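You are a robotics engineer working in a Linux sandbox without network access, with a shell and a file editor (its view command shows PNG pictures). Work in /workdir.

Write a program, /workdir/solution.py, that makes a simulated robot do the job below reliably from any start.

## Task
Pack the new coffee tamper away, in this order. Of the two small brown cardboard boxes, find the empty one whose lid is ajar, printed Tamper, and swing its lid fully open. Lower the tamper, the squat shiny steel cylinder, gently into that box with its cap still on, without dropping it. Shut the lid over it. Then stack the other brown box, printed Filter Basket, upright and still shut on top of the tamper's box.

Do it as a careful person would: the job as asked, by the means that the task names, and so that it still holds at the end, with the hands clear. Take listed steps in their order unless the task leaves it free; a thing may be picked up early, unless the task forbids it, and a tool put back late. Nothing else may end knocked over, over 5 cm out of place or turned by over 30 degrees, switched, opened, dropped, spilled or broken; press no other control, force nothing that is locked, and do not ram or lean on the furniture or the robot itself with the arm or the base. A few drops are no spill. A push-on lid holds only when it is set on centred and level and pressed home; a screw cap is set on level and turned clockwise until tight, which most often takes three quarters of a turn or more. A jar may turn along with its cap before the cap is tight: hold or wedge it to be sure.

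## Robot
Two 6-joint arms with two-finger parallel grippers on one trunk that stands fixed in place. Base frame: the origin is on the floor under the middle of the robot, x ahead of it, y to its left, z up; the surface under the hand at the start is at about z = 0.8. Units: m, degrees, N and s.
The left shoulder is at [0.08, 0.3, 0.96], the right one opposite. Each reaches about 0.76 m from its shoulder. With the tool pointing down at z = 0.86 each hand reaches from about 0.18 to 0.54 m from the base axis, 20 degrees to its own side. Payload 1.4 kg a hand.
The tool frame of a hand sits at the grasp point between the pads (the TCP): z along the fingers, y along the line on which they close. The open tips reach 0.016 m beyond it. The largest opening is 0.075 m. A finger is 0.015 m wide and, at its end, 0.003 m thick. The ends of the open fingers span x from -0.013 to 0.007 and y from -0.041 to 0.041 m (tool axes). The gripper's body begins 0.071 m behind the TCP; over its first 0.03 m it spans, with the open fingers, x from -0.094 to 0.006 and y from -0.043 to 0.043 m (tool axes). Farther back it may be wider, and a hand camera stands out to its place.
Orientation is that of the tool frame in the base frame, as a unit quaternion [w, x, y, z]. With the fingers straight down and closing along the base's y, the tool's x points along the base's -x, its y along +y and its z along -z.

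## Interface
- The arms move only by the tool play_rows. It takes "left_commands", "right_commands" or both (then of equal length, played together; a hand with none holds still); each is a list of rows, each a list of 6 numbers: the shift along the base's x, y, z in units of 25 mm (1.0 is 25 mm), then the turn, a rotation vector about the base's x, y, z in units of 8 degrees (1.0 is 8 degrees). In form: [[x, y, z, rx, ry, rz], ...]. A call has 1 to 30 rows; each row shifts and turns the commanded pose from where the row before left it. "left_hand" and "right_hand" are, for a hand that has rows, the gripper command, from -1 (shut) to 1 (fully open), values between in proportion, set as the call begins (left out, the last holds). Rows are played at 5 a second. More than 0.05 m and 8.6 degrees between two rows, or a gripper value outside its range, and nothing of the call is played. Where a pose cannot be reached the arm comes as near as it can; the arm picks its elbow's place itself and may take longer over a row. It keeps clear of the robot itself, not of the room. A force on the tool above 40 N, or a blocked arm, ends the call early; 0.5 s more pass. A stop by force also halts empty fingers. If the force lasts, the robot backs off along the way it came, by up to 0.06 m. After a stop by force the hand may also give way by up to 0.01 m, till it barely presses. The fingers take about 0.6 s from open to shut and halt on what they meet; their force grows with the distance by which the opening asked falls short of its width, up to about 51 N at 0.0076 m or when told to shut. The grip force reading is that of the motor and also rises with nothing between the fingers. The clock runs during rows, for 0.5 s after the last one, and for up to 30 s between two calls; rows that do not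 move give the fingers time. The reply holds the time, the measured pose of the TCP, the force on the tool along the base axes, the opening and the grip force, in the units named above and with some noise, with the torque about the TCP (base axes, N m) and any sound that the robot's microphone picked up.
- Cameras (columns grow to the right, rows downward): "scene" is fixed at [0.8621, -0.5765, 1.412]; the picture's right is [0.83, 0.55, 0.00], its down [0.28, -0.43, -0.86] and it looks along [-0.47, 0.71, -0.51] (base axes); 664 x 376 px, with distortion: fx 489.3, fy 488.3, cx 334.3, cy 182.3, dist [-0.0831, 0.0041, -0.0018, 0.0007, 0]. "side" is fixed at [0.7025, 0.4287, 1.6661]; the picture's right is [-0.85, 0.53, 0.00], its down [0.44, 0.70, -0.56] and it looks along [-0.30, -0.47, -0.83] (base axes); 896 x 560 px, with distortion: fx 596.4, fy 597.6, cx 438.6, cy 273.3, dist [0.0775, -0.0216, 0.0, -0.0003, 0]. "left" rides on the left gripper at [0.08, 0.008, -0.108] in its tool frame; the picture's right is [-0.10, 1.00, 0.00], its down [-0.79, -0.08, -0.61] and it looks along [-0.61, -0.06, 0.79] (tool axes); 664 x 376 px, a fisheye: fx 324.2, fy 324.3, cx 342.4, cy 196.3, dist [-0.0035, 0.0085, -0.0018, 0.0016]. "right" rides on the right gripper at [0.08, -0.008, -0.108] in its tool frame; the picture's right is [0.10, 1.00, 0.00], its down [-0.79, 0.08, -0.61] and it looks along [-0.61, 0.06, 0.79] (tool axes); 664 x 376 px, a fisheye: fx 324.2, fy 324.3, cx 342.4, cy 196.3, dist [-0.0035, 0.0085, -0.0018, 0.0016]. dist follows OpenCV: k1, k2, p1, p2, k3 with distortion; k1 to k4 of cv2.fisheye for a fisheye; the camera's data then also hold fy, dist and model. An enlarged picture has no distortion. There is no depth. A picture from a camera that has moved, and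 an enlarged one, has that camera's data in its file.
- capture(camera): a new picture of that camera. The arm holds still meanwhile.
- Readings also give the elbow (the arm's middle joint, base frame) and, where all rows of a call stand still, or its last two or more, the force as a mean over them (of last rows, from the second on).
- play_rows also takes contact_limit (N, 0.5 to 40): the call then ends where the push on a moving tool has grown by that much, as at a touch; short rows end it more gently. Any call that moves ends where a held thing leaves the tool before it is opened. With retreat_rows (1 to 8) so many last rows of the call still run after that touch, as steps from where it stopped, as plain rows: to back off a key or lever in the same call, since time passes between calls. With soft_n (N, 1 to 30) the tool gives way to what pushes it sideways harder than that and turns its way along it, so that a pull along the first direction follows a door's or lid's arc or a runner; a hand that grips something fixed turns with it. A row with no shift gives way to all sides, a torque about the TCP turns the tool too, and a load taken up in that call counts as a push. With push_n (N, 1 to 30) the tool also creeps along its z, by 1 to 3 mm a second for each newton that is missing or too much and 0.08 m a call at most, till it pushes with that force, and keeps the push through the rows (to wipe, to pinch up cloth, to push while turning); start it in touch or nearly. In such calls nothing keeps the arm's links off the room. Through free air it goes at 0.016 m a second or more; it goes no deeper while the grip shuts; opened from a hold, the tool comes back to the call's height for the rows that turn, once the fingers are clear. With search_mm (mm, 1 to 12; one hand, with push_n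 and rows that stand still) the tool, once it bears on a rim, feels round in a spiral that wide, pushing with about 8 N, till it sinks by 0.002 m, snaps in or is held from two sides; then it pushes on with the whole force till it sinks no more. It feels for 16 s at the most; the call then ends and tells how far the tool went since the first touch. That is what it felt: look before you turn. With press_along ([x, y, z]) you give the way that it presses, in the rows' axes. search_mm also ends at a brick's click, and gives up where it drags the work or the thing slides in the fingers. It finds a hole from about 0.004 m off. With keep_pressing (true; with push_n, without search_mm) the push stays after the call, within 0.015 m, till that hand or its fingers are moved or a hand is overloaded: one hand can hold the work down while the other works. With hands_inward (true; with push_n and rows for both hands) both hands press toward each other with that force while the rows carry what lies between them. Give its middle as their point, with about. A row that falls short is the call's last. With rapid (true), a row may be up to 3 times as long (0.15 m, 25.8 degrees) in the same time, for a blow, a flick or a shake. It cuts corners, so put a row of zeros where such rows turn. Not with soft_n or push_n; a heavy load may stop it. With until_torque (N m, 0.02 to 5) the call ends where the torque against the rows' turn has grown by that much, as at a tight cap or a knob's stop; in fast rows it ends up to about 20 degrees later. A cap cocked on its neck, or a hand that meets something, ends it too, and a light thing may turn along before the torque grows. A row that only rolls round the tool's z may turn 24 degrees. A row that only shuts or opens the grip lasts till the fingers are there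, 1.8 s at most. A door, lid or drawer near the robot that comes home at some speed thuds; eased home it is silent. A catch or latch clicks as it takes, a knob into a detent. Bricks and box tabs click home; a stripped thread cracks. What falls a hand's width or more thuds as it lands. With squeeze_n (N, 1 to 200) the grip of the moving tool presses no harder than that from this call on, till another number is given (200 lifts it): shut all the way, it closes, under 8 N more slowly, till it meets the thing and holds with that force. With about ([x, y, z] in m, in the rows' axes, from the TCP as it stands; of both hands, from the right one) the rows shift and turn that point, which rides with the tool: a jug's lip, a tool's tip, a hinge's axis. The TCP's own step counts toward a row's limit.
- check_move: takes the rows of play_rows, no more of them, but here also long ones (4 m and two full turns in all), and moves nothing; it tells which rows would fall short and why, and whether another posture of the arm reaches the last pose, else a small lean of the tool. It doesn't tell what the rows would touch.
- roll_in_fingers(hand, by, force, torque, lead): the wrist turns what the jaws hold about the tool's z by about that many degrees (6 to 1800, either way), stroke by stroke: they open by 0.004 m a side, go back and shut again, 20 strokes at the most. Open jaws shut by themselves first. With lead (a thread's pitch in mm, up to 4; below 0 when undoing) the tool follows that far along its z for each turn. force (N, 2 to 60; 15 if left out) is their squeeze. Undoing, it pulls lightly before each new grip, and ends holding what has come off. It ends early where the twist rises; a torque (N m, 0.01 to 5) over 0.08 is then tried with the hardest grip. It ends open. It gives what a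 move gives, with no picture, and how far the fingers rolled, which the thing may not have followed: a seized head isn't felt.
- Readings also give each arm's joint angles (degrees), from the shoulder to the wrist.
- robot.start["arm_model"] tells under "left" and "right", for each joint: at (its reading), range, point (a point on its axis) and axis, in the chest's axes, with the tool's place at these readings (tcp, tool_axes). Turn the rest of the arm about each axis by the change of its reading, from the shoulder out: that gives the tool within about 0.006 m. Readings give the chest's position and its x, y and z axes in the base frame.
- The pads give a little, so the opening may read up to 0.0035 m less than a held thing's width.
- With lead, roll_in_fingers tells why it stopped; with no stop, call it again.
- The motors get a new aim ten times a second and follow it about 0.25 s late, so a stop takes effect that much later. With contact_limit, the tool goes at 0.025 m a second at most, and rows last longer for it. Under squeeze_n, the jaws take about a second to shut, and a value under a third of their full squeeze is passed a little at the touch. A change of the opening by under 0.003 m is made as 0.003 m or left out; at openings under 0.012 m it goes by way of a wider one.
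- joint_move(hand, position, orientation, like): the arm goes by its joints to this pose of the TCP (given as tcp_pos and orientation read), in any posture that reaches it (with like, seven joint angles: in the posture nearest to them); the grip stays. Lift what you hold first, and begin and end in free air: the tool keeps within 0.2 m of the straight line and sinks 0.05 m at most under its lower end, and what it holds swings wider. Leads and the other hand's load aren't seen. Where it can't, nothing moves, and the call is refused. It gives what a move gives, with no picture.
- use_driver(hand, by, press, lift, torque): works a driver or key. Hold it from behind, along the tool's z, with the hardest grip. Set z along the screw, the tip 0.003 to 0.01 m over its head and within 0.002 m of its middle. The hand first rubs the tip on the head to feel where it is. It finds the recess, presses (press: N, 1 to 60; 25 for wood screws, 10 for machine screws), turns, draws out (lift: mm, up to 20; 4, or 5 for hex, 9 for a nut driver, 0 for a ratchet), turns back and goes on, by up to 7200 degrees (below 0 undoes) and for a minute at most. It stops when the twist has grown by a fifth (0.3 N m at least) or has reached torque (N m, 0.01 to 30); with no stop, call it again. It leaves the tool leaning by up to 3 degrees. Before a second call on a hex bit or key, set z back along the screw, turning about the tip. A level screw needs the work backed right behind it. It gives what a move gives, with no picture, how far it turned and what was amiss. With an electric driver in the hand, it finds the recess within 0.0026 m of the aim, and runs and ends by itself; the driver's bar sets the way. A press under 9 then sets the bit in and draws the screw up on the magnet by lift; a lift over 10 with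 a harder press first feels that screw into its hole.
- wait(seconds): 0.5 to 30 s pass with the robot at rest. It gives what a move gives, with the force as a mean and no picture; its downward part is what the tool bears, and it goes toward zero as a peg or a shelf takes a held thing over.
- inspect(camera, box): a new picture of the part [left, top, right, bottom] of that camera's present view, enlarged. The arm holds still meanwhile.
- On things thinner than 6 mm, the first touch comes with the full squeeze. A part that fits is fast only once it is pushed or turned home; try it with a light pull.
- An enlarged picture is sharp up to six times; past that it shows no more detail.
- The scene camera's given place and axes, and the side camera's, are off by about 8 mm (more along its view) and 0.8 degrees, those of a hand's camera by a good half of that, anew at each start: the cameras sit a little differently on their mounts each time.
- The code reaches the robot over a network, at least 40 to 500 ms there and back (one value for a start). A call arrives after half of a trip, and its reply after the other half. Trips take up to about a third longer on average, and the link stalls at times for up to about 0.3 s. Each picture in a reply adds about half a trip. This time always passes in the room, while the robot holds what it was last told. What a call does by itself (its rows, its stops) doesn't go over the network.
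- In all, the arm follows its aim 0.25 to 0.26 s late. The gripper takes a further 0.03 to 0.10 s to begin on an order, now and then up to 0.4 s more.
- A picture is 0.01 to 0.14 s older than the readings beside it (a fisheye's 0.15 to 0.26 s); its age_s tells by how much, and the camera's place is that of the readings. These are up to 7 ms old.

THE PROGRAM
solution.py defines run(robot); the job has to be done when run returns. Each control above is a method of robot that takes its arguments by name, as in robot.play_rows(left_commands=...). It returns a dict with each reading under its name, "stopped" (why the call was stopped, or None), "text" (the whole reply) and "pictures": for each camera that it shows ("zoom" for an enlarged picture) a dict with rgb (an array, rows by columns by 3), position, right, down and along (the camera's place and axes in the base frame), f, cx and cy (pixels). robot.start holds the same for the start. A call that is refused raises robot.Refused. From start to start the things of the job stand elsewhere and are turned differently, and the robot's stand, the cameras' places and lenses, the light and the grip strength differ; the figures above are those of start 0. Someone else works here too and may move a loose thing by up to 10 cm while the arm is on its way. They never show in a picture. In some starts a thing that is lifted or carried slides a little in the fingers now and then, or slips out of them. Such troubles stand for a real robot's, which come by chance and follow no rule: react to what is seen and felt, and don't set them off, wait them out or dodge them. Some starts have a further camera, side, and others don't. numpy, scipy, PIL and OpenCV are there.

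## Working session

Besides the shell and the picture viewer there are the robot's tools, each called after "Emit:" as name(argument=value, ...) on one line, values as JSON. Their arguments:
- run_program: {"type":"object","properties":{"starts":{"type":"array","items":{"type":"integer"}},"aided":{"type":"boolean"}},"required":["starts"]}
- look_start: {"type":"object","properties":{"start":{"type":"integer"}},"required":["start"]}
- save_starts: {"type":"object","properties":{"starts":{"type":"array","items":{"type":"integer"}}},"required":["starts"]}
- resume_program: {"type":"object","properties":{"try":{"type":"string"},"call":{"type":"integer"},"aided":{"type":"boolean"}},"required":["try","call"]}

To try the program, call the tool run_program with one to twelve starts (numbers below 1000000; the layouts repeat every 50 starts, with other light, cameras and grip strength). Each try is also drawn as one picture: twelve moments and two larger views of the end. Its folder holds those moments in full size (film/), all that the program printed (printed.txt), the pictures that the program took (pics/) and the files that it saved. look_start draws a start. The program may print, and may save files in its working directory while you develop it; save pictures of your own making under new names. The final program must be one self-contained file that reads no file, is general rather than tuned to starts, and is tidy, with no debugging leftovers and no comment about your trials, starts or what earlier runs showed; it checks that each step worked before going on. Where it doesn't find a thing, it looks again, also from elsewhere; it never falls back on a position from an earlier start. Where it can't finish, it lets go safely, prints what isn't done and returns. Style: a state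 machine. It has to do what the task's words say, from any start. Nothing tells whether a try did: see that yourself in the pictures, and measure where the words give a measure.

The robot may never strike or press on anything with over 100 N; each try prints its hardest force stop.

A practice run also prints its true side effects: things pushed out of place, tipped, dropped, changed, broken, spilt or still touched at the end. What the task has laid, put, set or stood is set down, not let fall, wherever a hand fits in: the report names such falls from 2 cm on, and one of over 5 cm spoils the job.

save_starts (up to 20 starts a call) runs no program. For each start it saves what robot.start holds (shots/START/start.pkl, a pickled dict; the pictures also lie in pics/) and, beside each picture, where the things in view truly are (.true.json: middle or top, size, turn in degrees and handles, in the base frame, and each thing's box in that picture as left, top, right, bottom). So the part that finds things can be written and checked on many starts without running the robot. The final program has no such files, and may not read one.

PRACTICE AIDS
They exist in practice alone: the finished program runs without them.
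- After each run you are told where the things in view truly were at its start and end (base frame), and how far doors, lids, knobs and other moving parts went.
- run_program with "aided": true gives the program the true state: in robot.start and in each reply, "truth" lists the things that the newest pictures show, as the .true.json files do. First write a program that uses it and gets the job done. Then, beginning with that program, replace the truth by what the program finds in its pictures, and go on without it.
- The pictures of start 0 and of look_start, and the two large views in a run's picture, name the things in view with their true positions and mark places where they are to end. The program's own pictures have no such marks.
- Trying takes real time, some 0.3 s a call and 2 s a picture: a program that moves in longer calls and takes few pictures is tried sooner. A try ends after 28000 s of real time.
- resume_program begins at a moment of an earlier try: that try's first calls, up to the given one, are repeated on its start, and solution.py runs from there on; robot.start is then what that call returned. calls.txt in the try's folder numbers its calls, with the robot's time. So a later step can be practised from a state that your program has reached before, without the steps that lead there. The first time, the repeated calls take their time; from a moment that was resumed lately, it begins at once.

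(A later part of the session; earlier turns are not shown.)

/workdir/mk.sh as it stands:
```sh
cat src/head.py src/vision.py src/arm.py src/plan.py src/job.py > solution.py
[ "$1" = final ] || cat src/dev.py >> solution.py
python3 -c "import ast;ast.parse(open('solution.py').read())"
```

```bash
cd /workdir && cat src/head.py src/arm.py
```

```text
import copy
import itertools
import math
from enum import Enum, auto
from functools import cached_property, lru_cache, partial

import cv2
import numpy as np
from scipy.spatial.transform import Rotation as Rot

TABLE_Z = 0.80
UP = np.array([0.0, 0.0, 1.0])
CELL = 0.005
GRID = np.stack(np.meshgrid(np.arange(0.15, 0.95, CELL), np.arange(-0.6, 0.6, CELL), TABLE_Z, indexing="ij"), -1)[:, :, 0]
WORK_AREA = (abs(GRID[..., 0] - 0.56) < 0.32) & (abs(GRID[..., 1]) < 0.46)


def unit(v):
    v = np.asarray(v, float)
    return v / np.linalg.norm(v, axis=-1, keepdims=True)


def rotvec(v):
    return cv2.Rodrigues(np.asarray(v, float))[0]


def about_z(angle):
    return rotvec(angle * UP)


def wrap(angle, period=2 * np.pi):
    return (angle + period / 2) % period - period / 2


def turn_between(R0, R1):
    return Rot.from_matrix(R1 @ R0.T).as_rotvec()


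def block_points(low, high, count=3):
    return np.stack(np.meshgrid(*np.linspace(low, high, count).T), -1).reshape(-1, 3)


def disc(radius):
    return cv2.getStructuringElement(cv2.MORPH_ELLIPSE, (2 * radius + 1, 2 * radius + 1))



# ---------------------------------------------------------------- the hand's shape (tool axes, metres)

MAX_OPENING = 0.075
TIP = np.array([-0.001, 0.0, 0.016])
FINGER_OUTLINE = np.array([[-43.4, 1.9, -27.0], [-7.8, 0.4, 15.7], [5.5, 0.2, 16.0], [5.5, 3.0, 16.1],
                           [6.2, 7.4, -11.6], [7.0, 23.7, -52.9]]) / 1000
FINGER_SECTIONS = np.array([[16, -7.8, 5.5, 3.0], [-11.6, -31, 6.2, 11.0], [-27, -44, 6.5, 15.5],
                            [-53, -85, 7, 24], [-68, -94, 7, 25]]) / 1000     # z, least x, most x, thickness
HAND_BLOCKS = [block_points([-0.094, -0.045, -0.092], [0.006, 0.045, -0.068], 4),
               block_points([-0.072, -0.028, -0.19], [-0.016, 0.028, -0.092]),
               np.linspace([-0.015, 0, -0.12], [0.07, 0, -0.12], 6),
               block_points([0.068, -0.018, -0.132], [0.095, 0.018, -0.104])]    # body, wrist, stalk, camera
LINK_RADIUS = 0.045


def finger_points(opening, side, heights):
    """Points round one finger at the given tool z."""
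    low, high, thick = (np.interp(-heights, -FINGER_SECTIONS[:, 0], FINGER_SECTIONS[:, i]) for i in (1, 2, 3))
    return np.array([[x, side * (opening / 2 + y), z] for z, a, b, t in zip(heights, low, high, thick)
                     for x in np.linspace(a, b, 2 + int((b - a) / 0.015)) for y in (0, t)])


@lru_cache(16)
def finger_part(opening, side, part):
    """Points on one of a finger's two convex parts, the first being its end."""
    ends = FINGER_SECTIONS[[0, 2, 3], 0]
    return finger_points(opening, side, np.linspace(ends[part], ends[part + 1], 10))


@lru_cache(64)
def hand_shape(opening):
    """Points on the hand, and the room that each needs."""
    heights = np.r_[0.016:-0.03:-0.007, -0.04:-0.07:-0.014]
    fingers = np.vstack([finger_points(opening, side, heights) for side in (1, -1)])
    rest = np.vstack(HAND_BLOCKS)
    return np.vstack([fingers, rest]), np.r_[np.where(fingers[:, 2] > -0.03, -0.002, 0.002), np.full(len(rest), 0.008)]


def pointing(heading, tilt):
    """Tool orientation leaning from straight down toward a heading, the fingers closing across it."""
    return about_z(heading) @ rotvec([0, -tilt, 0]) @ np.diag([-1.0, 1, -1])


def drawn_back(pose, by):
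    """The tool pose drawn back along the fingers and a little upward."""
    p, R = pose
    return p + min(0.3 * by, 0.01) * UP - by * R[:, 2], R


def raised(pose, by):
    return pose[0] + by * UP, pose[1]


def eased(rows):
    """Fractions of a way, in steps that grow and shrink gently."""
    steps = np.r_[0.3, 0.7, np.ones(rows - 2), 0.7, 0.3] if rows > 2 else np.ones(rows)
    return np.cumsum(steps) / steps.sum()


def straight(start, end, speed):
    """One pose a row along the line between two poses; speed in metres a second."""
    shift, turn = end[0] - start[0], turn_between(start[1], end[1])
    rows = math.ceil(max(np.linalg.norm(shift) / (0.2 * speed), np.linalg.norm(turn) / 0.09, 0.5))
    return [(start[0] + s * shift, rotvec(s * turn) @ start[1]) for s in eased(rows)]


def paced(path):
    """Joint angles, one set a row, along a path: slower where a joint would start, turn or stop too briskly."""
    steps = abs(np.diff(path, axis=0)).max(1)
    from_end = np.minimum(np.cumsum(steps), np.cumsum(steps[::-1])[::-1]) - steps / 2
    times = np.r_[0, np.cumsum(np.maximum(steps / np.minimum(0.025 + 0.35 * from_end, 0.11), 1))]
    rows = np.linspace(0, times[-1], 1 + math.ceil(times[-1] - 0.2))[1:]
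    return np.array([np.interp(rows, times, joint) for joint in path.T]).T


# ---------------------------------------------------------------- arms

class Setback(Exception):
    """A step did not go as it should."""


class Kinematics:
    """Forward and inverse kinematics from the robot's own arm model."""

    def __init__(self, model, chest):
        used = [i for i, axis in enumerate(model["axis"]) if np.linalg.norm(axis) > 0.5]
        self.rest = np.radians(model["at"])[used]
        self.limits = np.radians(model["range"])[used].T
        self.points = np.array(model["point"])[used] + chest
        self.axes = unit(np.array(model["axis"])[used])
        self.tcp = np.array(model["tcp"]) + chest
        self.tool = Rot.from_matrix(np.array(model["tool_axes"]).T).as_matrix()
        P, A = self.points, self.axes
        wrist = P[5] + A[5] * ((P[4] - P[5]) @ A[5])
        self.base = P[0]
        self.wrist = (wrist - self.tcp) @ self.tool
        self.shoulder = np.hypot(*(P[1] - P[0])[:2]), P[1, 2]
        self.links = [np.linalg.norm(d) for d in (P[2] - P[1], P[3] - P[2], wrist - P[3])]
        self.zero = self._angles(self.tcp, self.tool)[0]
        self.signs = np.array([np.sign((self._angles(*self.forward(self.rest + 0.05 * e)[:2])[0] - self.zero) @ e)
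                               for e in np.eye(6)])

    def forward(self, q):
        """Tool position and orientation, and a point on each joint's axis with its direction."""
        R, t, points, axes = np.eye(3), np.zeros(3), [], []
        for axis, point, angle in zip(self.axes, self.points, q - self.rest):
            points.append(R @ point + t)
            axes.append(R @ axis)
            turn = rotvec(axis * angle)
            t, R = t + R @ (point - turn @ point), R @ turn
        return R @ self.tcp + t, R @ self.tool, np.array(points), np.array(axes)

    def _angles(self, p, R):
        upper, fore, drop = self.links
        x, y, z = p + R @ self.wrist - [self.base[0], self.base[1], self.shoulder[1]]
        heading = math.atan2(y, x)
        out = np.array([math.cos(heading), math.sin(heading), 0])
        across = np.array([-out[1], out[0], 0])
        pitch = math.atan2(R[2, 2], R[:, 2] @ out)
        r, z = math.hypot(x, y) - self.shoulder[0] - drop * math.cos(pitch), z - drop * math.sin(pitch)
        spare = upper + fore - math.hypot(r, z)
        span = upper + fore - max(spare, 0.003)
        bend = math.acos(max((span ** 2 - upper ** 2 - fore ** 2) / (2 * upper * fore), -1))
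        lift = math.atan2(z, r) + math.atan2(fore * math.sin(bend), upper + fore * math.cos(bend))
        swing = math.asin(min(max(R[:, 2] @ across, -1), 1))
        roll = math.atan2(R[:, 0] @ across, R[:, 1] @ across)
        return np.array([heading, lift, bend, wrap(pitch - lift + bend), swing, roll]), spare

    def inverse(self, p, R):
        """The nearest joint angles, and the room left to the limits (radians; below 0 is out of reach)."""
        angles, spare = self._angles(p, R)
        q = self.rest + self.signs * wrap(angles - self.zero)
        room = min((q - self.limits[0]).min(), (self.limits[1] - q).min(), (spare - 0.003) * 10)
        return np.clip(q, self.limits[0] + 0.02, self.limits[1] - 0.02), room


class Arm:
    """One arm with its hand and camera. Its commands make up for the joints' give and friction."""

    STIFFNESS = np.array([80.0, 80, 80, 10, 10, 10])
    FRICTION = np.radians([0.2, 0.14, 0.28, 0.27, 0.23, 0.23])
    FRICTION_PER_METRE = np.radians([0, 1.1, 0, 0, 0, 0])      # of reach: the shoulder bears the arm's weight
    SCATTER = np.radians([0.07, 0.08, 0.16, 0.16, 0.12, 0.1])

    def __init__(self, robot, side, readings):
        self.robot, self.side, self.readings = robot, side, readings
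        self.kin = Kinematics(readings["arm_model"][side], np.array(readings["chest position"]))
        self.mount, self.last_look = np.zeros(6), None
        self.load, self.drag, self.target = 0.0, np.zeros(6), self.pose
        self.outward = np.sign(self.kin.base[1])
        self.rest = self.lookout(0.1, 0.21, 0.99, 25)

    def lookout(self, heading, distance, z, tilt):
        """A tool pose high over the table; the heading counts away from the other arm, the tilt is in degrees."""
        R = about_z(heading * self.outward)
        return np.r_[(self.kin.base + distance * R[:, 0])[:2], z], R @ pointing(0, np.radians(tilt))

    def aside(self):
        """The present tool pose, swung away from the middle of the table and drawn in if it is far out."""
        p, R = self.pose
        heading = 0.25 * self.outward
        place = self.kin.base + min(self.distance_to(p), 0.48) * about_z(heading)[:, 0]
        return np.r_[place[:2], p[2]], about_z(heading - self.heading_to(p)) @ R

    @property
    def resting(self):
        return np.linalg.norm(self.pose[0] - self.rest[0]) < 0.03

    @property
    def pose(self):
        orientation = np.roll(self.readings[f"{self.side}_orientation"], -1)
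        return np.array(self.readings[f"{self.side}_tcp_pos"]), Rot.from_quat(orientation).as_matrix()

    @property
    def opening(self):
        return self.readings[f"{self.side}_opening"]

    @property
    def lag(self):
        """From where the tool is to where it was sent."""
        return self.target[0] - self.pose[0]

    def heading_to(self, point):
        return math.atan2(point[1] - self.kin.base[1], point[0] - self.kin.base[0])

    def distance_to(self, point):
        return np.linalg.norm((point - self.kin.base)[..., :2], axis=-1)

    def joints(self, pose):
        return self.kin.forward(self.kin.inverse(*pose)[0])[2]

    def shape(self, pose, opening):
        """Points on the hand and along the forearm at this pose, and the room that each needs."""
        points, room = hand_shape(round(opening, 3))
        joints = self.joints(pose)
        links = np.vstack([np.linspace(joints[2], joints[3], 6), joints[4]])
        return np.vstack([pose[0] + points @ pose[1].T, links]), np.r_[room, np.full(len(links), LINK_RADIUS)]

    # ---- moving

    def _command(self, q):
        """The pose to command so that the joints come to rest at q."""
        p, _, points, axes = self.kin.forward(q)
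        torque = (axes * np.cross(p - points, self.load * UP)).sum(1)
        friction = self.FRICTION + self.distance_to(p) * self.FRICTION_PER_METRE
        q = np.clip(q + torque / self.STIFFNESS + self.drag * friction, *self.kin.limits)
        return self.kin.forward(q)[:2]

    def play(self, poses, start=None, load=None, opening=None, hold=1, **options):
        """Goes through the poses, one a row, taking up or giving off a load (N) in the first six."""
        path = np.array([self.kin.inverse(*pose)[0] for pose in [start or self.pose, *poses]])
        (p0, R0), before, rows = self._command(path[0]), path[0], []
        loads = [self.load, self.load if load is None else load]
        for count, q in enumerate(paced(path)):
            self.load = np.interp(count, [-1, 5], loads)
            self.drag = np.clip(self.drag + (q - before) / 0.0015, -1, 1)
            p, R = self._command(q)
            row = np.r_[(p - p0) / 0.025, np.degrees(turn_between(R0, R)) / 8]
            parts = 1 + int(max(np.linalg.norm(row[:3]) / 1.9, np.linalg.norm(row[3:]) / 1.05))
            rows += [(row / parts).tolist()] * parts
            p0, R0, before, self.target = p, R, q, poses[-1]
        if opening is not None:
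            options[f"{self.side}_hand"] = float(np.clip(2 * opening / MAX_OPENING - 1, -1, 1))
        size = 30 - max(hold, 1)
        for first in range(0, len(rows) or 1, size):
            commands = rows[first:first + size] + [[0.0] * 6] * hold
            reply = self.robot.play_rows(**{f"{self.side}_commands": commands}, **options)
            self.readings.update(reply)
            if reply["stopped"]:
                self.load, self.drag, self.target = 0.0, np.zeros(6), self.pose
                raise Setback(f"the {self.side} arm {reply['stopped']}")

    def line(self, pose, speed=0.08, **options):
        self.play(straight(self.pose, pose, speed), **options)

    def trim(self):
        """A small step toward the target by as few joints as will do, as each joint that moves adds scatter."""
        target, q = self.target, self.kin.inverse(*self.pose)[0]
        p, _, points, axes = self.kin.forward(q)
        J, steps = np.cross(axes, p - points).T, []
        for used in itertools.product((0, 1), repeat=6):
            if 1 <= sum(used) <= 3:
                step = used * np.linalg.lstsq(np.vstack([J * used, 0.05 * np.eye(6)]), np.r_[self.lag, np.zeros(6)], rcond=None)[0]
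                scatter = used * self.SCATTER * np.where(step * self.drag < 0, 1.5, 1) + 0.2 * abs(step)
                steps.append((np.sum((J @ step - self.lag) ** 2) + np.sum((J * scatter) ** 2) + np.sum((0.1 * step) ** 2), step))
        self.play([self.kin.forward(q + 0.85 * min(steps, key=lambda s: s[0])[1])[:2]], hold=2)
        self.target = target

    def reach(self, pose, speed, tolerance):
        """Goes to the pose and takes up what the joints leave of the way, till the tolerance's length of it is 1."""
        if np.linalg.norm(pose[0] - self.pose[0]) > 0.005 or np.linalg.norm(turn_between(self.pose[1], pose[1])) > 0.02:
            self.line(pose, speed)
        self.target, stalls = pose, 0
        for _ in range(6):
            lag = self.lag
            if np.linalg.norm(lag @ tolerance) < 1:
                break
            if stalls > 1 or np.linalg.norm(lag) > 0.022:
                self.relax()
                raise Setback(f"something is in the way of the {self.side} hand")
            self.trim()
            stalls = stalls + 1 if self.lag @ unit(lag) > max(0.7 * np.linalg.norm(lag), 0.006) else 0

    def touch_down(self, most):
        """Sinks in short steps, by this much at the most, and tells whether something bears the tool."""
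        for _ in range(round(most / 0.0025)):
            z = self.pose[0][2]
            self.play(straight(self.target, raised(self.target, -0.0025), 0.006), start=self.target, hold=2)
            if z - self.pose[0][2] < 0.001 and self.lag[2] < -0.0045:
                return True
        return False

    def relax(self, load=None):
        """Stops pressing on whatever keeps the tool from its target."""
        self.play([(self.target[0] - s * self.lag, self.target[1]) for s in eased(4)], start=self.target, load=load)

    def swing(self, pose, speed):
        """Poses from here to a pose along which every joint turns evenly, so all are within reach."""
        q0, q1 = self.kin.inverse(*self.pose)[0], self.kin.inverse(*pose)[0]
        rows = max(np.linalg.norm(pose[0] - self.pose[0]) / (0.2 * speed), abs(q1 - q0).max() / (0.7 * speed), 1)
        return [self.kin.forward(q0 + s * (q1 - q0))[:2] for s in np.r_[0, eased(math.ceil(rows))]]

    def set_fingers(self, opening, force=200):
        self.play([], opening=opening, hold=7 if opening == 0 else 4, squeeze_n=force)

    # ---- seeing

    def picture(self):
        return self.robot.capture(camera=self.side)["pictures"][self.side]

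    def look(self):
        p, R = self.pose
        view = View(self.picture(), self.mount, p)
        for side in (1, -1):
            for top, bottom in zip(FINGER_SECTIONS[:, 0], FINGER_SECTIONS[1:, 0]):
                view.block(p + finger_points(self.opening, side, np.linspace(top, bottom, 3)) @ R.T)
        view.block(p + block_points([-0.094, -0.07, -0.075], [0.007, 0.07, -0.064], 6) @ R.T)
        self.last_look = view, Pose(p, R)
        return view

    def would_show(self, thing, tool, held):
        """The share of a thing's outline that the camera would show at a tool pose, past the held points."""
        (view, then), tool, pose = self.last_look, Pose(*tool), thing.pose.upright()
        P, _, _, visible = thing.model.outline(pose.local(tool.at(then.local(view.p))), pose.lid)
        return view.without([then.at(held)]).shows(view.pixels(then.at(tool.local(pose.at(P[visible]))))).mean()

    def mask(self, view):
        """Marks what this arm hides in another camera's view."""
        (p, R), joints = self.pose, self.joints(self.pose)
        ball = 0.05 * unit(block_points([-1] * 3, [1] * 3, 4))
        for a, b in zip(joints, joints[1:]):
            view.block(np.vstack([a + ball, b + ball]))
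        fingers = [finger_points(self.opening, side, FINGER_SECTIONS[:, 0]) for side in (1, -1)]
        for part in HAND_BLOCKS + fingers:
            view.block(p + part @ R.T, round(0.015 * view.scale(p)))

    def calibrate(self):
        """Finds how the camera really sits on the hand from the open fingers' outline."""
        parts = [segment(*(FINGER_OUTLINE[i:i + 2] + [0, self.opening / 2, 0]) * [1, side, 1], 0.003, 0.001)
                 for side in (1, -1) for i in range(len(FINGER_OUTLINE) - 1)]
        pic, (p, R) = self.picture(), self.pose
        P, T = (np.vstack(x) @ R.T for x in zip(*parts))
        P, feat = P + p, features(pic["rgb"], 0.8)
        sigma = np.array([0.0027, 0.0027, 0.005, 0.004, 0.004, 0.005])
        results = []
        for shift in block_points([-0.004, -0.004, -0.007], [0.004, 0.004, 0.007]):
            x = np.r_[shift, 0, 0, 0]
            for reach in (8, 5, 3, 2):
                uv, n = View(pic, x).normals(P, T)
                offset, strength = find_edges(feat, uv, n, reach, np.full(len(P), STEP))
                A = np.array([((View(pic, x + 1e-5 * e).pixels(P) - uv) * n).sum(1) / 1e-5 for e in np.eye(6)]).T
                trust, dx = strength / (strength + 0.05), np.zeros(6)
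                for _ in range(5):
                    w = 2 * trust / (1 + ((offset - A @ dx) / (0.25 * reach)) ** 2)
                    dx = np.linalg.solve(A.T @ (w[:, None] * A) + np.diag(sigma ** -2), A.T @ (w * offset) - x / sigma ** 2)
                x = x + dx
            results.append((w.mean() / 2, x))
        support, self.mount = max(results, key=lambda r: r[0])
        return support
```

```bash
cd /workdir && grep -n "^class \|^def \|^    def \|^[A-Z_, ]* = " src/vision.py | cut -c1-150; sed -n '/^class Pose/,$p' src/vision.py
```

```text
3:BINS = 12
4:STEP, DARKER, RIDGE = range(3)      # kinds of edge: any step, one to darker along the normal, a light line
5:LID_SHUT, LID_RAISED, LID_AJAR, LID_OPEN = np.radians([5, 30, 45, 144])
8:class View:
11:    def __init__(self, pic, mount=None, hand=None):
25:    def pixels(self, P):
26:        C = (P - self.p) @ self.R
43:    def scale(self, point):
48:    def normals(self, P, T):
54:    def block(self, points, margin=3):
61:    def without(self, screens, margin=3):
69:    def shows(self, uv):
75:    def sample(self, image, P):
82:    def features(self):
86:    def hues(self):
96:    def bare(self):
101:    def cardboard(self):
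106:def features(rgb, blur):
115:def lookup(image, uv):
122:def find_edges(feat, uv, n, reach, kind):
143:class EdgeMaps:
146:    def __init__(self, view, point, radius, pixel=0.001):
170:    def level(self, width):
179:    def score(self, uv, n, width):
190:def segment(a, b, step=0.004, trim=0.003):
197:def behind_panels(P, eye, panels):
204:        Q = P + along[:, None] * ray - o
210:def from_block(*beyond):
216:def peaks(score, least, count):
227:class Box:
230:    WALL, FLAP = 0.001, 0.014
233:    def __init__(self, depth, width, height, shut=False):
239:    def seat(self, inside):
243:    def lid_edges(self, lid):
248:    def panels(self, lid):
260:    def outline(self, eye, lid):
276:        P, T = map(np.vstack, zip(*[segment(p, q) for p, q in lines]))
279:    def likeness(self, view, pose):
283:        P = np.vstack([corner + steps @ np.array([u, v, normal]) for i, (corner, u, v, normal) in enumerate(panels[:5])
291:    def distance(self, P, lid):
303:    def hull(self, lid=0.0):
307:    def screens(self, lid):
314:    def candidates(view):
324:class Tamper:
330:    RINGS = ((0.0245, 0.065, STEP), (0.0248, 0.051, DARKER), (0.0288, 0.024, RIDGE), (0.0283, 0.0005, STEP))
332:    def outline(self, eye, lid):
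339:            P = np.stack([radius * np.cos(t), radius * np.sin(t), np.full(len(t), z)], 1)
346:                P, T = segment(at + low * UP, at + high * UP, trim=0.001)
351:    def likeness(self, view, pose):
355:        P = np.stack([0.0268 * np.cos(t), 0.0268 * np.sin(t), np.full(len(t), 0.0485)], 1)
357:            P = np.vstack([P, block_points([-0.014, -0.014, self.height], [0.014, 0.014, self.height], 5)[::5]])
361:    def distance(self, P, lid):
365:    def hull(self, lid=0.0):
370:    def screens(self, lid):
373:    def candidates(self, view):
392:class Pose:
395:    def __init__(self, p, R=np.eye(3), lid=0.0):
402:    def yaw(self):
406:    def rank(self):
410:    def at(self, local):
413:    def local(self, point):
416:    def tool(self, local):
421:    def upright(self):
427:    def standing(self):
433:    def moved(self, x):
441:def linearise(view, model, pose):
451:    J = (view.pixels(np.array(shifted + [pose.at(swung)])) - uv) / 1e-4
455:def search(view, model, prior, sigma, maps):
471:def refine(view, model, prior, sigma, x):
481:        A = (J[:, shown] * n[shown]).sum(2).T
487:            H = A.T @ (w[:, None] * A) + np.diag(sigma ** -2.0)
501:def fit(view, model, prior, sigma, maps=None, tries=12):
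504:    def worth(pose):
518:def recognise(view, model, place, yaws, lids):
532:def slack(shift, height, tilt, yaw, lid):
class Pose:
    """Where a thing stands, how far its lid is open, and how well a picture bears that out."""

    def __init__(self, p, R=np.eye(3), lid=0.0):
        self.p, self.R, self.lid = np.array(p, float), R, lid
        self.support = self.lid_support = self.seen = self.merit = 0.0
        self.hand = None        # where the tool was, if a hand's camera saw it
        self.change = None      # how it was moved from the pose that it stems from

    @property
    def yaw(self):
        return np.arctan2(self.R[1, 0], self.R[0, 0])

    @property
    def rank(self):
        """An open box has all the edges of a shut one and more, so a raised lid counts by how well it shows."""
        return self.merit + 0.5 * (self.lid_support - 0.5) * (self.lid > LID_RAISED)

    def at(self, local):
        return self.p + np.asarray(local) @ self.R.T

    def local(self, point):
        return (point - self.p) @ self.R

    def tool(self, local):
        """A tool pose given in this thing's frame, in the base frame.
        A lean that stems from the hand's being askew turns the tool, but not its way there."""
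        return (self if self.hand is None else self.upright()).at(local[0]), self.R @ local[1]

    def upright(self):
        """Without the lean that an error in the camera's direction lends it."""
        turn = rotvec(np.cross(self.R[:, 2], UP) / np.sinc(math.acos(min(self.R[2, 2], 1.0)) / np.pi))
        pivot = self.at([0, 0, 0.06]) if self.hand is None else self.hand
        return Pose(pivot + turn @ (self.p - pivot), turn @ self.R, self.lid)

    def standing(self):
        """Upright and at the table's height, however high the camera has placed it."""
        pose = self.upright()
        pose.p[2] = np.clip(pose.p[2], TABLE_Z, TABLE_Z + 0.004)
        return pose

    def moved(self, x):
        """Shifted by x[:3], turned about its top by x[3:6], the lid by x[6]."""
        pivot, turn = self.at([0, 0, 0.06]), rotvec(x[3:6])
        pose = Pose(pivot + turn @ (self.p - pivot) + x[:3], turn @ self.R, self.lid + x[6])
        pose.change = x
        return pose


def linearise(view, model, pose):
    """The model's visible edge points in the picture, and how they move with the pose."""
    eye = pose.local(view.p)
    P, T, kind, visible = model.outline(eye, pose.lid)
    swung = model.outline(eye, pose.lid + 1e-4)[0]
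    P, T, kind, swung = P[visible], T[visible], kind[visible], swung[visible]
    world = pose.at(P)
    uv, n = view.normals(world, T @ pose.R.T)
    arm = world - pose.at([0, 0, 0.06])
    shifted = [world + 1e-4 * e for e in np.eye(3)] + [world + 1e-4 * np.cross(e, arm) for e in np.eye(3)]
    J = (view.pixels(np.array(shifted + [pose.at(swung)])) - uv) / 1e-4
    return uv, n, kind, J


def search(view, model, prior, sigma, maps):
    """The pose near the prior whose outline lies best on the picture's edges, by narrowing samples."""
    rng = np.random.default_rng(0)
    mean, cov = np.zeros(7), np.diag(sigma ** 2)
    first = int(np.clip(0.35 * sigma[:3].max() * maps.per_metre, 1, 5))
    for width in np.linspace(first, 0.6, 8).round().astype(int):
        uv, n, _, J = linearise(view, model, prior.moved(mean))
        x = rng.multivariate_normal(mean, cov, 2500 if width == first else 900)
        moved = uv + ((x - mean) @ J.reshape(7, -1)).reshape(len(x), -1, 2)
        merit = maps.score(moved, n, width) - 0.003 * ((x / sigma) ** 2).sum(1)
        best = x[np.argsort(-merit)[:25]]
        mean = best[:8].mean(0)
        cov = 0.7 * (best - mean).T @ (best - mean) / len(best) + 0.15 * cov + np.diag((0.03 * sigma) ** 2)
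    return mean


def refine(view, model, prior, sigma, x):
    """Least squares on the nearest edges, beginning at the prior moved by x."""
    per_mm = view.scale(prior.at([0, 0, 0.05])) / 1000
    for reach_mm in (2.5, 1.8, 1.2, 1.2):
        reach = max(reach_mm * per_mm, 1.0 + reach_mm / 2)
        uv, n, kind, J = linearise(view, model, prior.moved(x))
        shown = view.shows(uv)
        if shown.sum() < 12:
            return prior.moved(x)
        offset, strength = find_edges(view.features, uv[shown], n[shown], reach, kind[shown])
        A = (J[:, shown] * n[shown]).sum(2).T
        noise = max(0.5 * per_mm, 0.8)
        trust = strength ** 2 / (strength ** 2 + 0.03 ** 2) / noise ** 2
        dx = np.zeros(7)
        for _ in range(5):
            w = trust / (1 + ((offset - A @ dx) / (0.35 * reach)) ** 2)
            H = A.T @ (w[:, None] * A) + np.diag(sigma ** -2.0)
            dx = np.linalg.solve(H, A.T @ (w * offset) - x / sigma ** 2)
        x = x + dx
    pose = prior.moved(x)
    match = np.exp(-0.5 * ((offset - A @ dx) / (1.1 * noise)) ** 2) * trust * noise ** 2
    on_lid = abs(J[6, shown]).sum(1) > 0.01
    pose.support = float(match.mean())
    pose.lid_support = float((match[on_lid].sum() + 2) / (on_lid.sum() + 4))
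    pose.seen = float(shown.mean())
    pose.merit = pose.support * min(1.0, pose.seen / 0.3) * min(1.0, pose.lid_support / 0.42)
    pose.hand = view.hand
    return pose


def fit(view, model, prior, sigma, maps=None, tries=12):
    """The best fit near the prior. While that is doubtful, narrower searches begin at poses round it. Last come
    poses nearer to the camera and farther, as the two edges of a thin wall are easily taken for each other."""
    def worth(pose):
        return pose.merit + 0.5 * pose.lid_support - 0.007 * ((pose.change / sigma) ** 2).sum()

    maps = maps or EdgeMaps(view, prior.at([0, 0, 0.05]), 0.1 + 3 * sigma[:3].max())
    fits = [refine(view, model, prior, sigma, x) for x in (search(view, model, prior, sigma, maps), np.zeros(7))]
    for x in np.random.default_rng(0).normal(size=(tries, 7)) * 0.8 * sigma:
        if max(pose.support for pose in fits) > model.trust + 0.14:
            break
        fits.append(refine(view, model, prior, sigma, x + search(view, model, prior.moved(x), sigma / 2, maps)))
    x, ray = max(fits, key=worth).change, np.r_[unit(prior.at([0, 0, 0.06]) - view.p), np.zeros(4)]
    fits += [refine(view, model, prior, sigma, x + by * sigma[2] * ray) for by in (-0.65, 0.65, -1.3, 1.3)[:tries]]
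    return max(fits, key=worth)


def recognise(view, model, place, yaws, lids):
    """The best fit near a place, at any of the yaws; further lids are tried only while it is doubtful."""
    sigma = slack(0.012, 0.008, 3 if view.fisheye else 1, 8, 6)
    maps, fits = EdgeMaps(view, place + 0.05 * UP, 0.14), []
    for lid in lids:
        for yaw in yaws:
            fits.append(fit(view, model, Pose(place, about_z(yaw), lid), sigma, maps, 3 // len(yaws)))
            fits[-1].merit *= model.likeness(view, fits[-1]) * min(fits[-1].seen / 0.6, 1)
        best = max(fits, key=lambda pose: pose.rank)
        if best.rank > 0.72 or max(pose.support for pose in fits) < 0.45:
            break
    return best


def slack(shift, height, tilt, yaw, lid):
    """How far a pose may be off: metres, metres, degrees, degrees, degrees."""
    return np.r_[shift, shift, height, np.radians([tilt, tilt, yaw, lid])] + 1e-5
```

```bash
cd /workdir && cat src/dev.py | cut -c1-220; cat st.py | head -40
```

```text
# ===== DEV
import pickle, io, contextlib, traceback, time
TN = {'tamper': 'coffee tamper'}
class Rec:
    def __init__(s, robot):
        s.r = robot; s.start = robot.start; s.Refused = robot.Refused; s.log = []; s.truth = {}; s.n = 0; s.npic = 0
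        s.see(robot.start); s.state = {k: v for k, v in robot.start.items() if k != 'pictures'}
    def see(s, r):
        s.fresh = {t['name'] for t in r.get('truth', [])}
        for t in r.get('truth', []): s.truth[t['name']] = t
    def __getattr__(s, name):
        def f(**k):
            r = getattr(s.r, name)(**k); s.see(r); s.n += 1
            s.state.update({a: b for a, b in r.items() if a != 'pictures'})
            s.log.append((name, k, {a: b for a, b in s.state.items() if a != 'arm_model'}, {c: {a: b for a, b in p.items() if a != 'rgb'} for c, p in r['pictures'].items()}))
            if name == 'play_rows':
                h = 'left' if 'left_commands' in k else 'right'
                extra = [l[:170] for l in r['text'].split('\n') if not l.startswith(('left_', 'right_', 'chest', 't:', 'truth', 'stops so')) and 'joints allow' not in l and l.strip()]
                a = JOB.arms[h == 'right']; lag = (a.target[0] - np.array(r[h + '_tcp_pos'])) * 1000
                print('    #%d t%.0f %s n%d' % (s.n, r['t'], h[0], len(k[h + '_commands'])), r[h + '_tcp_pos'], 'lag', lag.round(1), 'F', r[h + '_ft_force'], 'op', r[h + '_opening'], r[h + '_finger_force'], s.brief(), *(
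            return r
        return f
    def brief(s):
        T = s.truth
        if not T: return ''
        f = lambda n: '%s/%s' % ([round(x * 1000) for x in T[n]['centre']], T[n]['tilt']) if n in s.fresh else '-'
        return '| B%s L%s %s' % (f('tamper box'), T.get('tamper box lid', {}).get('now'), f('basket box' if JOB.packed else 'coffee tamper'))
    def pose(s, name):
        t = s.truth.get(TN.get(name, name))
        if not t or t['name'] not in s.fresh: return None
        if name == 'tamper': return Pose(np.array(t['centre']) - [0, 0, .040])
        return Pose(np.array(t['centre']) - [0, 0, t['size'][2] / 2], about_z(np.radians(t['yaw'] + 90)), np.radians(s.truth.get(name + ' lid', {}).get('now', 0)))
def overlay(v, m, p, size=300, rad=0.085, text=''):
    c = v.pixels(p.at([0, 0, 0.055])); r = rad * v.scale(p.at([0, 0, 0.055])); S = size / 2 / r
    M = np.array([[S, 0, size / 2 - S * c[0]], [0, S, size / 2 - S * c[1]]])
    im = (255 * (v.rgb[:, :, ::-1] / 255.) ** 0.75).astype(np.uint8); im[v.blocked > 0] = im[v.blocked > 0] * 0.75 + np.array([50, 0, 0])
    im = cv2.warpAffine(im, M, (size, size), flags=cv2.INTER_LINEAR)
    P, T, k, vis = m.outline(p.local(v.p), p.lid)
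    for u in v.pixels(p.at(P[vis])): cv2.circle(im, tuple((np.clip(u @ M[:, :2].T + M[:, 2], -999, 999) * 4).round().astype(int)), 4, (0, 255, 0), -1, cv2.LINE_AA, 2)
    cv2.putText(im, text + ' m%.2f s%.2f v%.2f' % (p.merit, p.support, p.seen), (3, 14), 0, 0.45, (255, 255, 255), 1)
    return im
SHOTS = []; FITS = []; DEPTH = [0]
def desc(p):
    return '%s yaw %.1f tilt %s lid %.1f m%.2f s%.2f l%.2f v%.2f' % ((p.p * 1000).round(1), np.degrees(p.yaw), np.degrees(p.R[:2, 2]).round(1), np.degrees(p.lid), p.merit, p.support, p.lid_support, p.seen)
def traced(fn):
    def g(view, model, *a):
        DEPTH[0] += 1; pose = fn(view, model, *a); DEPTH[0] -= 1
        if not DEPTH[0]:
            name = next(t.name for t in JOB.table.things if t.model is model); tp = REC.pose(name)
            err = ' ERR %s y%.1f l%.1f' % (((pose.upright().p - tp.p) * 1000).round(1), np.degrees(wrap(pose.yaw - tp.yaw, np.pi / 2)) * (name != 'tamper'), np.degrees(pose.lid - tp.lid)) if tp else ''
            print('  f%d #%d %s %s' % (len(SHOTS), REC.n, fn.__name__[:3], name), desc(pose) + err)
            SHOTS.append(overlay(view, model, pose, text='f%d' % len(SHOTS)))
            FITS.append(dict(n=REC.n, name=name, fn=fn.__name__, p=pose.p, R=pose.R, lid=pose.lid, merit=pose.merit, cam=(view.p, view.R), blocked=np.packbits(view.blocked), shape=view.blocked.shape, truth=dict(REC.truth
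        return pose
    return g
fit = traced(fit); recognise = traced(recognise)
def stated(name):
    fn = getattr(Job, name)
    def g(self):
        print('==', name.upper(), '#%d' % REC.n); return fn(self)
    setattr(Job, name, g)
for _s in State:
    if _s is not State.DONE: stated(_s.name.lower())
_mp = MovePlanner.plan
def _plan(self, *a):
    m = _mp(self, *a)
    print('  plan', m and (m.arm.side, round(np.degrees(m.way[1])), m.way[2], round(np.degrees(m.heading)), 'cost %.1f' % m.cost, m.place and m.place.p.round(3).tolist(), 'turn', round(np.degrees(m.turn)))); return m
MovePlanner.plan = _plan
_ps = plan_stroke
def plan_stroke(*a):
    k = _ps(*a)
    print('  plan', k and (k.arm.side, 'tilt %.0f' % np.degrees(np.arccos(-k.R[2, 2])), 'over %.0f' % np.degrees(k.overhang), k.opening)); return k
_pn = plan_nudge
def plan_nudge(*a):
    k = _pn(*a)
    print('  plan nudge', k and (k.arm.side, 'tilt %.0f' % np.degrees(np.arccos(-k.start[1][2, 2])), 'turn %.0f' % np.degrees(k.turn))); return k
def run(robot):
    global REC, JOB
    REC = Rec(robot); t0 = time.process_time()
    with open('out.txt', 'w') as f, contextlib.redirect_stdout(f):
        try:
            JOB = Job(REC); JOB.run()
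        except Exception: traceback.print_exc(file=f)
        print('cpu %.0f' % (time.process_time() - t0), 'mounts', [(a.mount * 1000).round(1).tolist() for a in JOB.arms])
    pickle.dump((REC.log, {k: v for k, v in robot.start.items() if k != 'pictures'}), open('log.pkl', 'wb'))
    pickle.dump(FITS, open('fits.pkl', 'wb'))
    for i, im in enumerate(SHOTS): cv2.imwrite('fit_%03d.jpg' % i, im)
import sys,re,glob
for r in sorted(glob.glob('runs/%03d_*'%int(sys.argv[1])),key=lambda r:int(r.split('start')[1])):
    o=[]
    for l in open(r+'/out.txt'):
        l=l.strip()
        if l.startswith('=='):o.append(l[3:].replace(' #','')[:].replace('PREPARE0','').replace('_LID','').replace('SET_ASIDE','ASIDE').replace('LOWER_IN','IN').replace('RECOVER','REC').replace('SURVEY','SUR'))
        elif l.startswith('#'):
            if '!!' in l:o.append('{'+l.split()[0]+l.split('!!')[1][2:50]+'}')
        elif l.startswith('cpu'):o.append(l[:7])
        elif not re.match(r'f\d|plan',l):o.append('<'+(l.split(': ',1)[-1][:70] if not l.startswith('The tamper is') else 'OK')+'>')
    print(r[5:],' '.join(o))
```

```bash
cd /workdir && sh mk.sh && cat fitlib.py | cut -c1-240; cat t_open.py | cut -c1-200; ls runs | tail -30 | tr '\n' ' '; sed -n 1,105p src/vision.py
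```

```text
import pickle,glob,sys,os,json
for f in('head','vision','arm'):exec(open(f'src/{f}.py').read())
MODELS={'tamper':Tamper(),'tamper box':Box(.066,.068,.068),'basket box':Box(.068,.068,.064,True)}
def fits(pattern):
    for r in sorted(glob.glob(pattern)):
        if not os.path.exists(r+'/fits.pkl'):continue
        log,st=pickle.load(open(r+'/log.pkl','rb'));F=pickle.load(open(r+'/fits.pkl','rb'))
        files=sorted(glob.glob(r+'/pics/*.png'))
        meta={}
        for f in files:
            j=json.load(open(f[:-4]+'.json'));meta.setdefault(tuple(np.round(j['position'],4))+(round(j['f'],1),),[]).append(f)
        for i,f in enumerate(F):
            name,k,s,pics=log[f['n']-1]
            if not pics:continue
            c,pic=list(pics.items())[-1] if name!='play_rows' else (None,None)
            if pic is None:continue
            fs=meta.get(tuple(np.round(pic['position'],4))+(round(pic['f'],1),))
            if not fs:continue
            fn=min(fs,key=lambda x:abs(int(os.path.basename(x)[:3])-f['n']))
            v=View(dict(pic,rgb=cv2.imread(fn)[:,:,::-1].copy()));v.p,v.R=f['cam']
            if v.blocked.shape!=f['shape']:continue
            v.blocked=np.unpackbits(f['blocked'])[:np.prod(f['shape'])].reshape(f['shape'])
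            p=Pose(f['p'],f['R'],f['lid']);p.merit=f['merit']
            yield r[5:],i,f,c,v,p
import glob,re,sys
for r in sorted(glob.glob('runs/0*')):
    if int(r[5:8])<int(sys.argv[1]): continue
    try: L=open(r+'/out.txt').read().split('\n')
    except: continue
    st=None;cur=None
    for l in L+['== END #0']:
        if l.startswith('=='):
            if cur and cur[1]: print(r[5:],st[:4],cur[0],' '.join(cur[1][-9:]))
            st=l.split()[1]; cur=['',[]] if st in sys.argv[2:] else None
        elif cur is not None:
            if l.startswith('  plan'): cur[0]=re.sub(r"[',()]",'',l[7:])
            m=re.search(r'\]/(\d+) L([\d.]+)',l)
            if m:
                s='%s/%.0f'%(m.group(1),float(m.group(2)))
                if not cur[1] or cur[1][-1]!=s: cur[1].append(s)
020_start45 020_start5 020_start6 020_start8 020_start9 021_start102 021_start11 021_start119 021_start123 021_start13 021_start137 021_start140 021_start146 021_start148 021_start149 021_start45 021_start8 022_start148 023_start119 023_start123 023_start13 023_start14 023_start140 023_start146 023_start15 023_start16 023_start17 023_start21 023_start22 023_start8 # ---------------------------------------------------------------- pictures

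BINS = 12
STEP, DARKER, RIDGE = range(3)      # kinds of edge: any step, one to darker along the normal, a light line
LID_SHUT, LID_RAISED, LID_AJAR, LID_OPEN = np.radians([5, 30, 45, 144])


class View:
    """A picture with its camera model and a mask of what the robot hides in it."""

    def __init__(self, pic, mount=None, hand=None):
        self.rgb, self.hand = pic["rgb"], hand
        self.h, self.w = self.rgb.shape[:2]
        self.R = Rot.from_matrix(np.array([pic["right"], pic["down"], pic["along"]]).T).as_matrix()
        self.p = np.array(pic["position"], float)
        if mount is not None:
            self.p = self.p + self.R @ mount[:3]
            self.R = self.R @ rotvec(mount[3:])
        self.f = np.array([pic["f"], pic.get("fy", pic["f"])])
        self.c = np.array([pic["cx"], pic["cy"]])
        self.fisheye = pic.get("model") == "fisheye"
        self.k = np.r_[pic.get("dist", []), np.zeros(5)][:5]
        self.blocked = np.zeros((self.h, self.w), np.uint8)

    def pixels(self, P):
        C = (P - self.p) @ self.R
        k = self.k
        if self.fisheye:
            r = np.hypot(C[..., 0], C[..., 1]) + 1e-12
            t = np.arctan2(r, C[..., 2])
            t2 = t * t
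            s = t * (1 + t2 * (k[0] + t2 * (k[1] + t2 * (k[2] + t2 * k[3])))) / r
            xy = C[..., :2] * s[..., None]
        else:
            z = np.maximum(C[..., 2], 1e-3)
            x, y = C[..., 0] / z, C[..., 1] / z
            r2 = np.minimum(x * x + y * y, 1.5)
            s = 1 + r2 * (k[0] + r2 * (k[1] + r2 * k[4]))
            xy = np.stack([x * s + 2 * k[2] * x * y + k[3] * (r2 + 2 * x * x),
                           y * s + k[2] * (r2 + 2 * y * y) + 2 * k[3] * x * y], -1)
        return xy * self.f + self.c

    def scale(self, point):
        """Pixels per metre at this point."""
        d = point - self.p
        return self.f[0] / (np.linalg.norm(d) if self.fisheye else max(d @ self.R[:, 2], 0.02))

    def normals(self, P, T):
        uv = self.pixels(P)
        t = self.pixels(P + 1e-4 * T) - uv
        t /= np.linalg.norm(t, axis=-1, keepdims=True) + 1e-12
        return uv, np.stack([-t[..., 1], t[..., 0]], -1)

    def block(self, points, margin=3):
        """Marks the hull of these points as hidden."""
        if ((points - self.p) @ self.R[:, 2]).min() > 0.01:
            hull = cv2.convexHull(np.clip(self.pixels(points), -4000, 4000).round().astype(np.int32))
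            cv2.fillConvexPoly(self.blocked, hull, 1)
            cv2.polylines(self.blocked, [hull], True, 1, 2 * margin + 1)

    def without(self, screens, margin=3):
        """A copy in which the hull of each set of points is hidden too."""
        view = copy.copy(self)
        view.blocked = self.blocked.copy()
        for points in screens:
            view.block(points, margin)
        return view

    def shows(self, uv):
        u, v = uv[..., 0], uv[..., 1]
        inside = (u > 3) & (u < self.w - 4) & (v > 3) & (v < self.h - 4)
        free = self.blocked[np.clip(v, 0, self.h - 1).astype(int), np.clip(u, 0, self.w - 1).astype(int)] == 0
        return inside & free

    def sample(self, image, P):
        """The image's values at these points, and which of the points are in sight."""
        uv = self.pixels(P)
        u, v = (np.clip(uv[..., i], 0, size - 1).round().astype(int) for i, size in enumerate((self.w, self.h)))
        return image[v, u], self.shows(uv)

    @cached_property
    def features(self):
        return features(self.rgb, 0.9)

    @cached_property
    def hues(self):
        """Green and blue against red, measured from the table top's own hue."""
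        im = cv2.GaussianBlur(self.rgb.astype(np.float32), (0, 0), 1.3) + 3
        hue = im[..., 1:] / im[..., :1]
        found, shown = self.sample(hue, GRID[WORK_AREA])
        found = found[shown] if shown.sum() > 50 else hue.reshape(-1, 2)
        wood = np.median(found[found[:, 0] <= np.median(found[:, 0])], 0)
        return ((hue / wood - 1) * (0.5, 0.22)).transpose(2, 0, 1)

    @cached_property
    def bare(self):
        green, blue = self.hues
        return (abs(green - 0.43 * blue) < 0.05) & (blue < 0.19)

    @cached_property
    def cardboard(self):
        green, blue = self.hues
        return (green - 0.43 * blue > 0.045) & (green - 0.7 * blue > 0.03) & (blue < 0.38)
```

```bash
cd /workdir && sed -n 225,390p src/vision.py
```

```text
class Box:
    """A carton with a hinged lid. Origin under its middle; x away from the hinge, y along it."""

    WALL, FLAP = 0.001, 0.014
    trust = 0.55        # the least merit of a fit that is believed where the thing was expected

    def __init__(self, depth, width, height, shut=False):
        self.a, self.b, self.height, self.shut = depth / 2, width / 2, height, shut
        self.hinge = np.array([-self.a + 0.0005, 0, height + 0.001])
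        self.lid_length = depth - 0.002
        self.yaws = np.radians(np.arange(0, 90 if shut else 360, 22.5))

    def seat(self, inside):
        """Where a thing stands in this box or on it."""
        return (0.002 if inside else self.height + 0.002) * UP

    def lid_edges(self, lid):
        """The middles of the lid's fold and of its flap's free edge."""
        fold = self.hinge + self.lid_length * np.array([np.cos(lid), 0, np.sin(lid)])
        return fold, fold + self.FLAP * np.array([np.sin(lid), 0, -np.cos(lid)])

    def panels(self, lid):
        """The four walls, the lid and its flap, each as corner, side, side and outward normal."""
        a, b = self.a, self.b
        foot = np.array([[a, -b, 0], [a, b, 0], [-a, b, 0], [-a, -b, 0]])
        normals = np.array([[1.0, 0, 0], [0, 1, 0], [-1, 0, 0], [0, -1, 0]])
        top = (self.height + self.WALL * self.shut) * UP
        fold, edge = self.lid_edges(lid)
        side, slim = np.array([0, b, 0]), np.array([0, b - 0.002, 0])
        return [(foot[i], foot[(i + 1) % 4] - foot[i], top, normals[i]) for i in range(4)] + [
            (self.hinge - side, 2 * side, fold - self.hinge, unit(fold - edge)),
            (fold - slim, 2 * slim, edge - fold, unit(fold - self.hinge))]

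    def outline(self, eye, lid):
        """Points on the edges, their directions and kinds, and which of them the eye sees."""
        panels, lines = self.panels(lid), []
        facing = [unit(eye - corner) @ normal > 0.03 for corner, _, _, normal in panels[:4]]
        for i, (p, along, top, normal) in enumerate(panels[:4]):
            inset = -self.WALL * normal * (facing[i] and i != 2 and not self.shut)
            lines.append((p + top + inset, p + along + top + inset))
            if facing[i]:
                lines.append((p, p + along))
            if facing[i] or facing[i - 1]:
                lines.append((p, p + top))
        if not self.shut:
            (p, across, out, _), (q, slim, flap, _) = panels[4:]
            lines += [(p, p + out), (p + across, p + across + out), (p + out, p + across + out),
                      (q + flap + 0.05 * slim, q + flap + 0.95 * slim),
                      (q, q + 0.8 * flap), (q + slim, q + slim + 0.8 * flap)]
        P, T = map(np.vstack, zip(*[segment(p, q) for p, q in lines]))
        return P, T, np.full(len(P), STEP), ~behind_panels(P, eye, panels[:4] if self.shut else panels)

    def likeness(self, view, pose):
        """The share of its outside that has the colour of cardboard, less that of its surroundings."""
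        eye, panels = pose.local(view.p), self.panels(pose.lid)
        steps = block_points([0.1, 0.1, 0], [0.9, 0.9, 0], 5)[::5]
        P = np.vstack([corner + steps @ np.array([u, v, normal]) for i, (corner, u, v, normal) in enumerate(panels[:5])
                       if unit(eye - corner) @ normal > 0.1 or i == 4])
        inside, shown = view.sample(view.cardboard, pose.at(P[~behind_panels(P, eye, panels)]))
        angles = np.linspace(0, 2 * np.pi, 32, endpoint=False)
        ring = np.stack([np.cos(angles), np.sin(angles), 0 * angles], 1) * 0.06 + 0.035 * UP
        around, free = view.sample(view.cardboard, pose.at(ring[~behind_panels(ring, eye, panels)]))
        return inside[shown].sum() / max(shown.sum(), 8) - 0.3 * around[free].sum() / max(free.sum(), 4)

    def distance(self, P, lid):
        x, y, z = P.T
        body = from_block(abs(x) - self.a, abs(y) - self.b, z - self.height - self.WALL)
        if self.shut:
            return body
        walls = np.maximum(body, -from_block(abs(x) - self.a + self.WALL, abs(y) - self.b + self.WALL, self.WALL - z))
        out = (P - self.hinge) @ [np.cos(lid), 0, np.sin(lid)]
        under = (P - self.hinge) @ [np.sin(lid), 0, -np.cos(lid)]
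        return np.minimum.reduce([
            walls, from_block(abs(out - self.lid_length / 2) - self.lid_length / 2, abs(y) - self.b, abs(under)),
            from_block(abs(out - self.lid_length), abs(y) - self.b, abs(under - self.FLAP / 2) - self.FLAP / 2)])

    def hull(self, lid=0.0):
        edges = [edge + [0, y, 0] for edge in self.lid_edges(lid) for y in (-self.b, self.b)]
        return np.vstack([block_points([-self.a, -self.b, 0], [self.a, self.b, self.height])] + edges)

    def screens(self, lid):
        """Convex parts that hide what lies behind them."""
        if self.shut:
            return [self.hull()]
        return [np.array([corner, corner + u, corner + u + v, corner + v]) for corner, u, v, _ in self.panels(lid)]

    @staticmethod
    def candidates(view):
        """Places where a box-sized patch of cardboard shows."""
        card, shown = (m.astype(np.float32) for m in view.sample(view.cardboard, GRID + 0.05 * UP))
        inner = disc(6).astype(np.float32)
        ring = (disc(17) - np.pad(disc(13), 4)).astype(np.float32)
        share = [cv2.filter2D(card * shown, -1, k) / np.maximum(cv2.filter2D(shown, -1, k), 0.6 * k.sum())
                 for k in (inner, ring)]
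        return peaks(cv2.GaussianBlur(share[0] - share[1], (0, 0), 2), 0.3, 5)


class Tamper:
    """The tamper standing on its cap, narrow end up. Origin under its middle."""

    height, radius, neck, shoulder = 0.065, 0.029, 0.0245, 0.050
    yaws = [0.0]
    trust = 0.48
    RINGS = ((0.0245, 0.065, STEP), (0.0248, 0.051, DARKER), (0.0288, 0.024, RIDGE), (0.0283, 0.0005, STEP))

    def outline(self, eye, lid):
        heading, distance = np.arctan2(eye[1], eye[0]), max(np.hypot(eye[0], eye[1]), 0.03)
        parts = []
        for radius, z, kind in self.RINGS:
            whole = z == self.height and eye[2] > z + 0.01
            span = np.pi * 47 / 48 if whole else 0.92 * np.arccos(radius / distance)
            t = heading + np.linspace(-span, span, 48 if whole else 20)
            P = np.stack([radius * np.cos(t), radius * np.sin(t), np.full(len(t), z)], 1)
            kind = STEP if kind == DARKER and eye[2] < z + 0.25 * distance else kind
            parts.append((P, np.stack([np.sin(t), -np.cos(t), 0 * t], 1), np.full(len(t), kind)))
        for radius, low, high in ((self.radius, 0.002, 0.045), (self.neck, 0.054, self.height)):
            for side in (-1, 1):
                t = heading + side * np.arccos(radius / distance)
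                at = radius * np.array([np.cos(t), np.sin(t), 0])
                P, T = segment(at + low * UP, at + high * UP, trim=0.001)
                parts.append((P, T, np.full(len(P), STEP)))
        P, T, kind = (np.concatenate(x) for x in zip(*parts))
        return P, T, kind, np.ones(len(P), bool)

    def likeness(self, view, pose):
        """Its sides mirror the table; its top and shoulder do not."""
        eye = pose.local(view.p)
        t = np.arctan2(eye[1], eye[0]) + np.linspace(-0.9, 0.9, 25)
        P = np.stack([0.0268 * np.cos(t), 0.0268 * np.sin(t), np.full(len(t), 0.0485)], 1)
        if unit(eye - self.height * UP)[2] > 0.25:
            P = np.vstack([P, block_points([-0.014, -0.014, self.height], [0.014, 0.014, self.height], 5)[::5]])
        bare, shown = view.sample(view.bare, pose.at(P))
        return (shown & ~bare).sum() / max(shown.sum(), 8)

    def distance(self, P, lid):
        r, z = np.hypot(P[:, 0], P[:, 1]), P[:, 2]
        return np.minimum(from_block(r - self.radius, z - self.shoulder), from_block(r - self.neck, z - self.height))

    def hull(self, lid=0.0):
        t = np.linspace(0, 2 * np.pi, 16, endpoint=False)
        rings = ((self.radius, 0), (self.radius, self.shoulder), (self.neck, self.height))
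        return np.vstack([np.stack([r * np.cos(t), r * np.sin(t), np.full(16, z)], 1) for r, z in rings])

    def screens(self, lid):
        return [self.hull()]

    def candidates(self, view):
        """Places where its outline lies on edges and its top differs from the table."""
        maps = EdgeMaps(view, GRID[80, 120], 2.0, 0.0015)
        bare, shown = view.sample(view.bare, GRID + self.height * UP)
        top = cv2.filter2D((shown & ~bare).astype(np.float32), -1, disc(4) / disc(4).sum())
        likely, score = (top > 0.6) & WORK_AREA, np.zeros(top.shape)
        for i in range(0, len(GRID), 10):
            for j in range(0, GRID.shape[1], 10):
                tile = np.s_[i:i + 10, j:j + 10]
                if likely[tile].any():
                    places = GRID[tile][likely[tile]]
                    uv, n, _, J = linearise(view, self, Pose(places.mean(0)))
                    moved = uv + np.tensordot(places - places.mean(0), J[:3], 1)
                    score[tile][likely[tile]] = maps.score(moved, n, 1)
        return peaks(score, 0.1, 6)


# ---------------------------------------------------------------- fitting models to pictures
```

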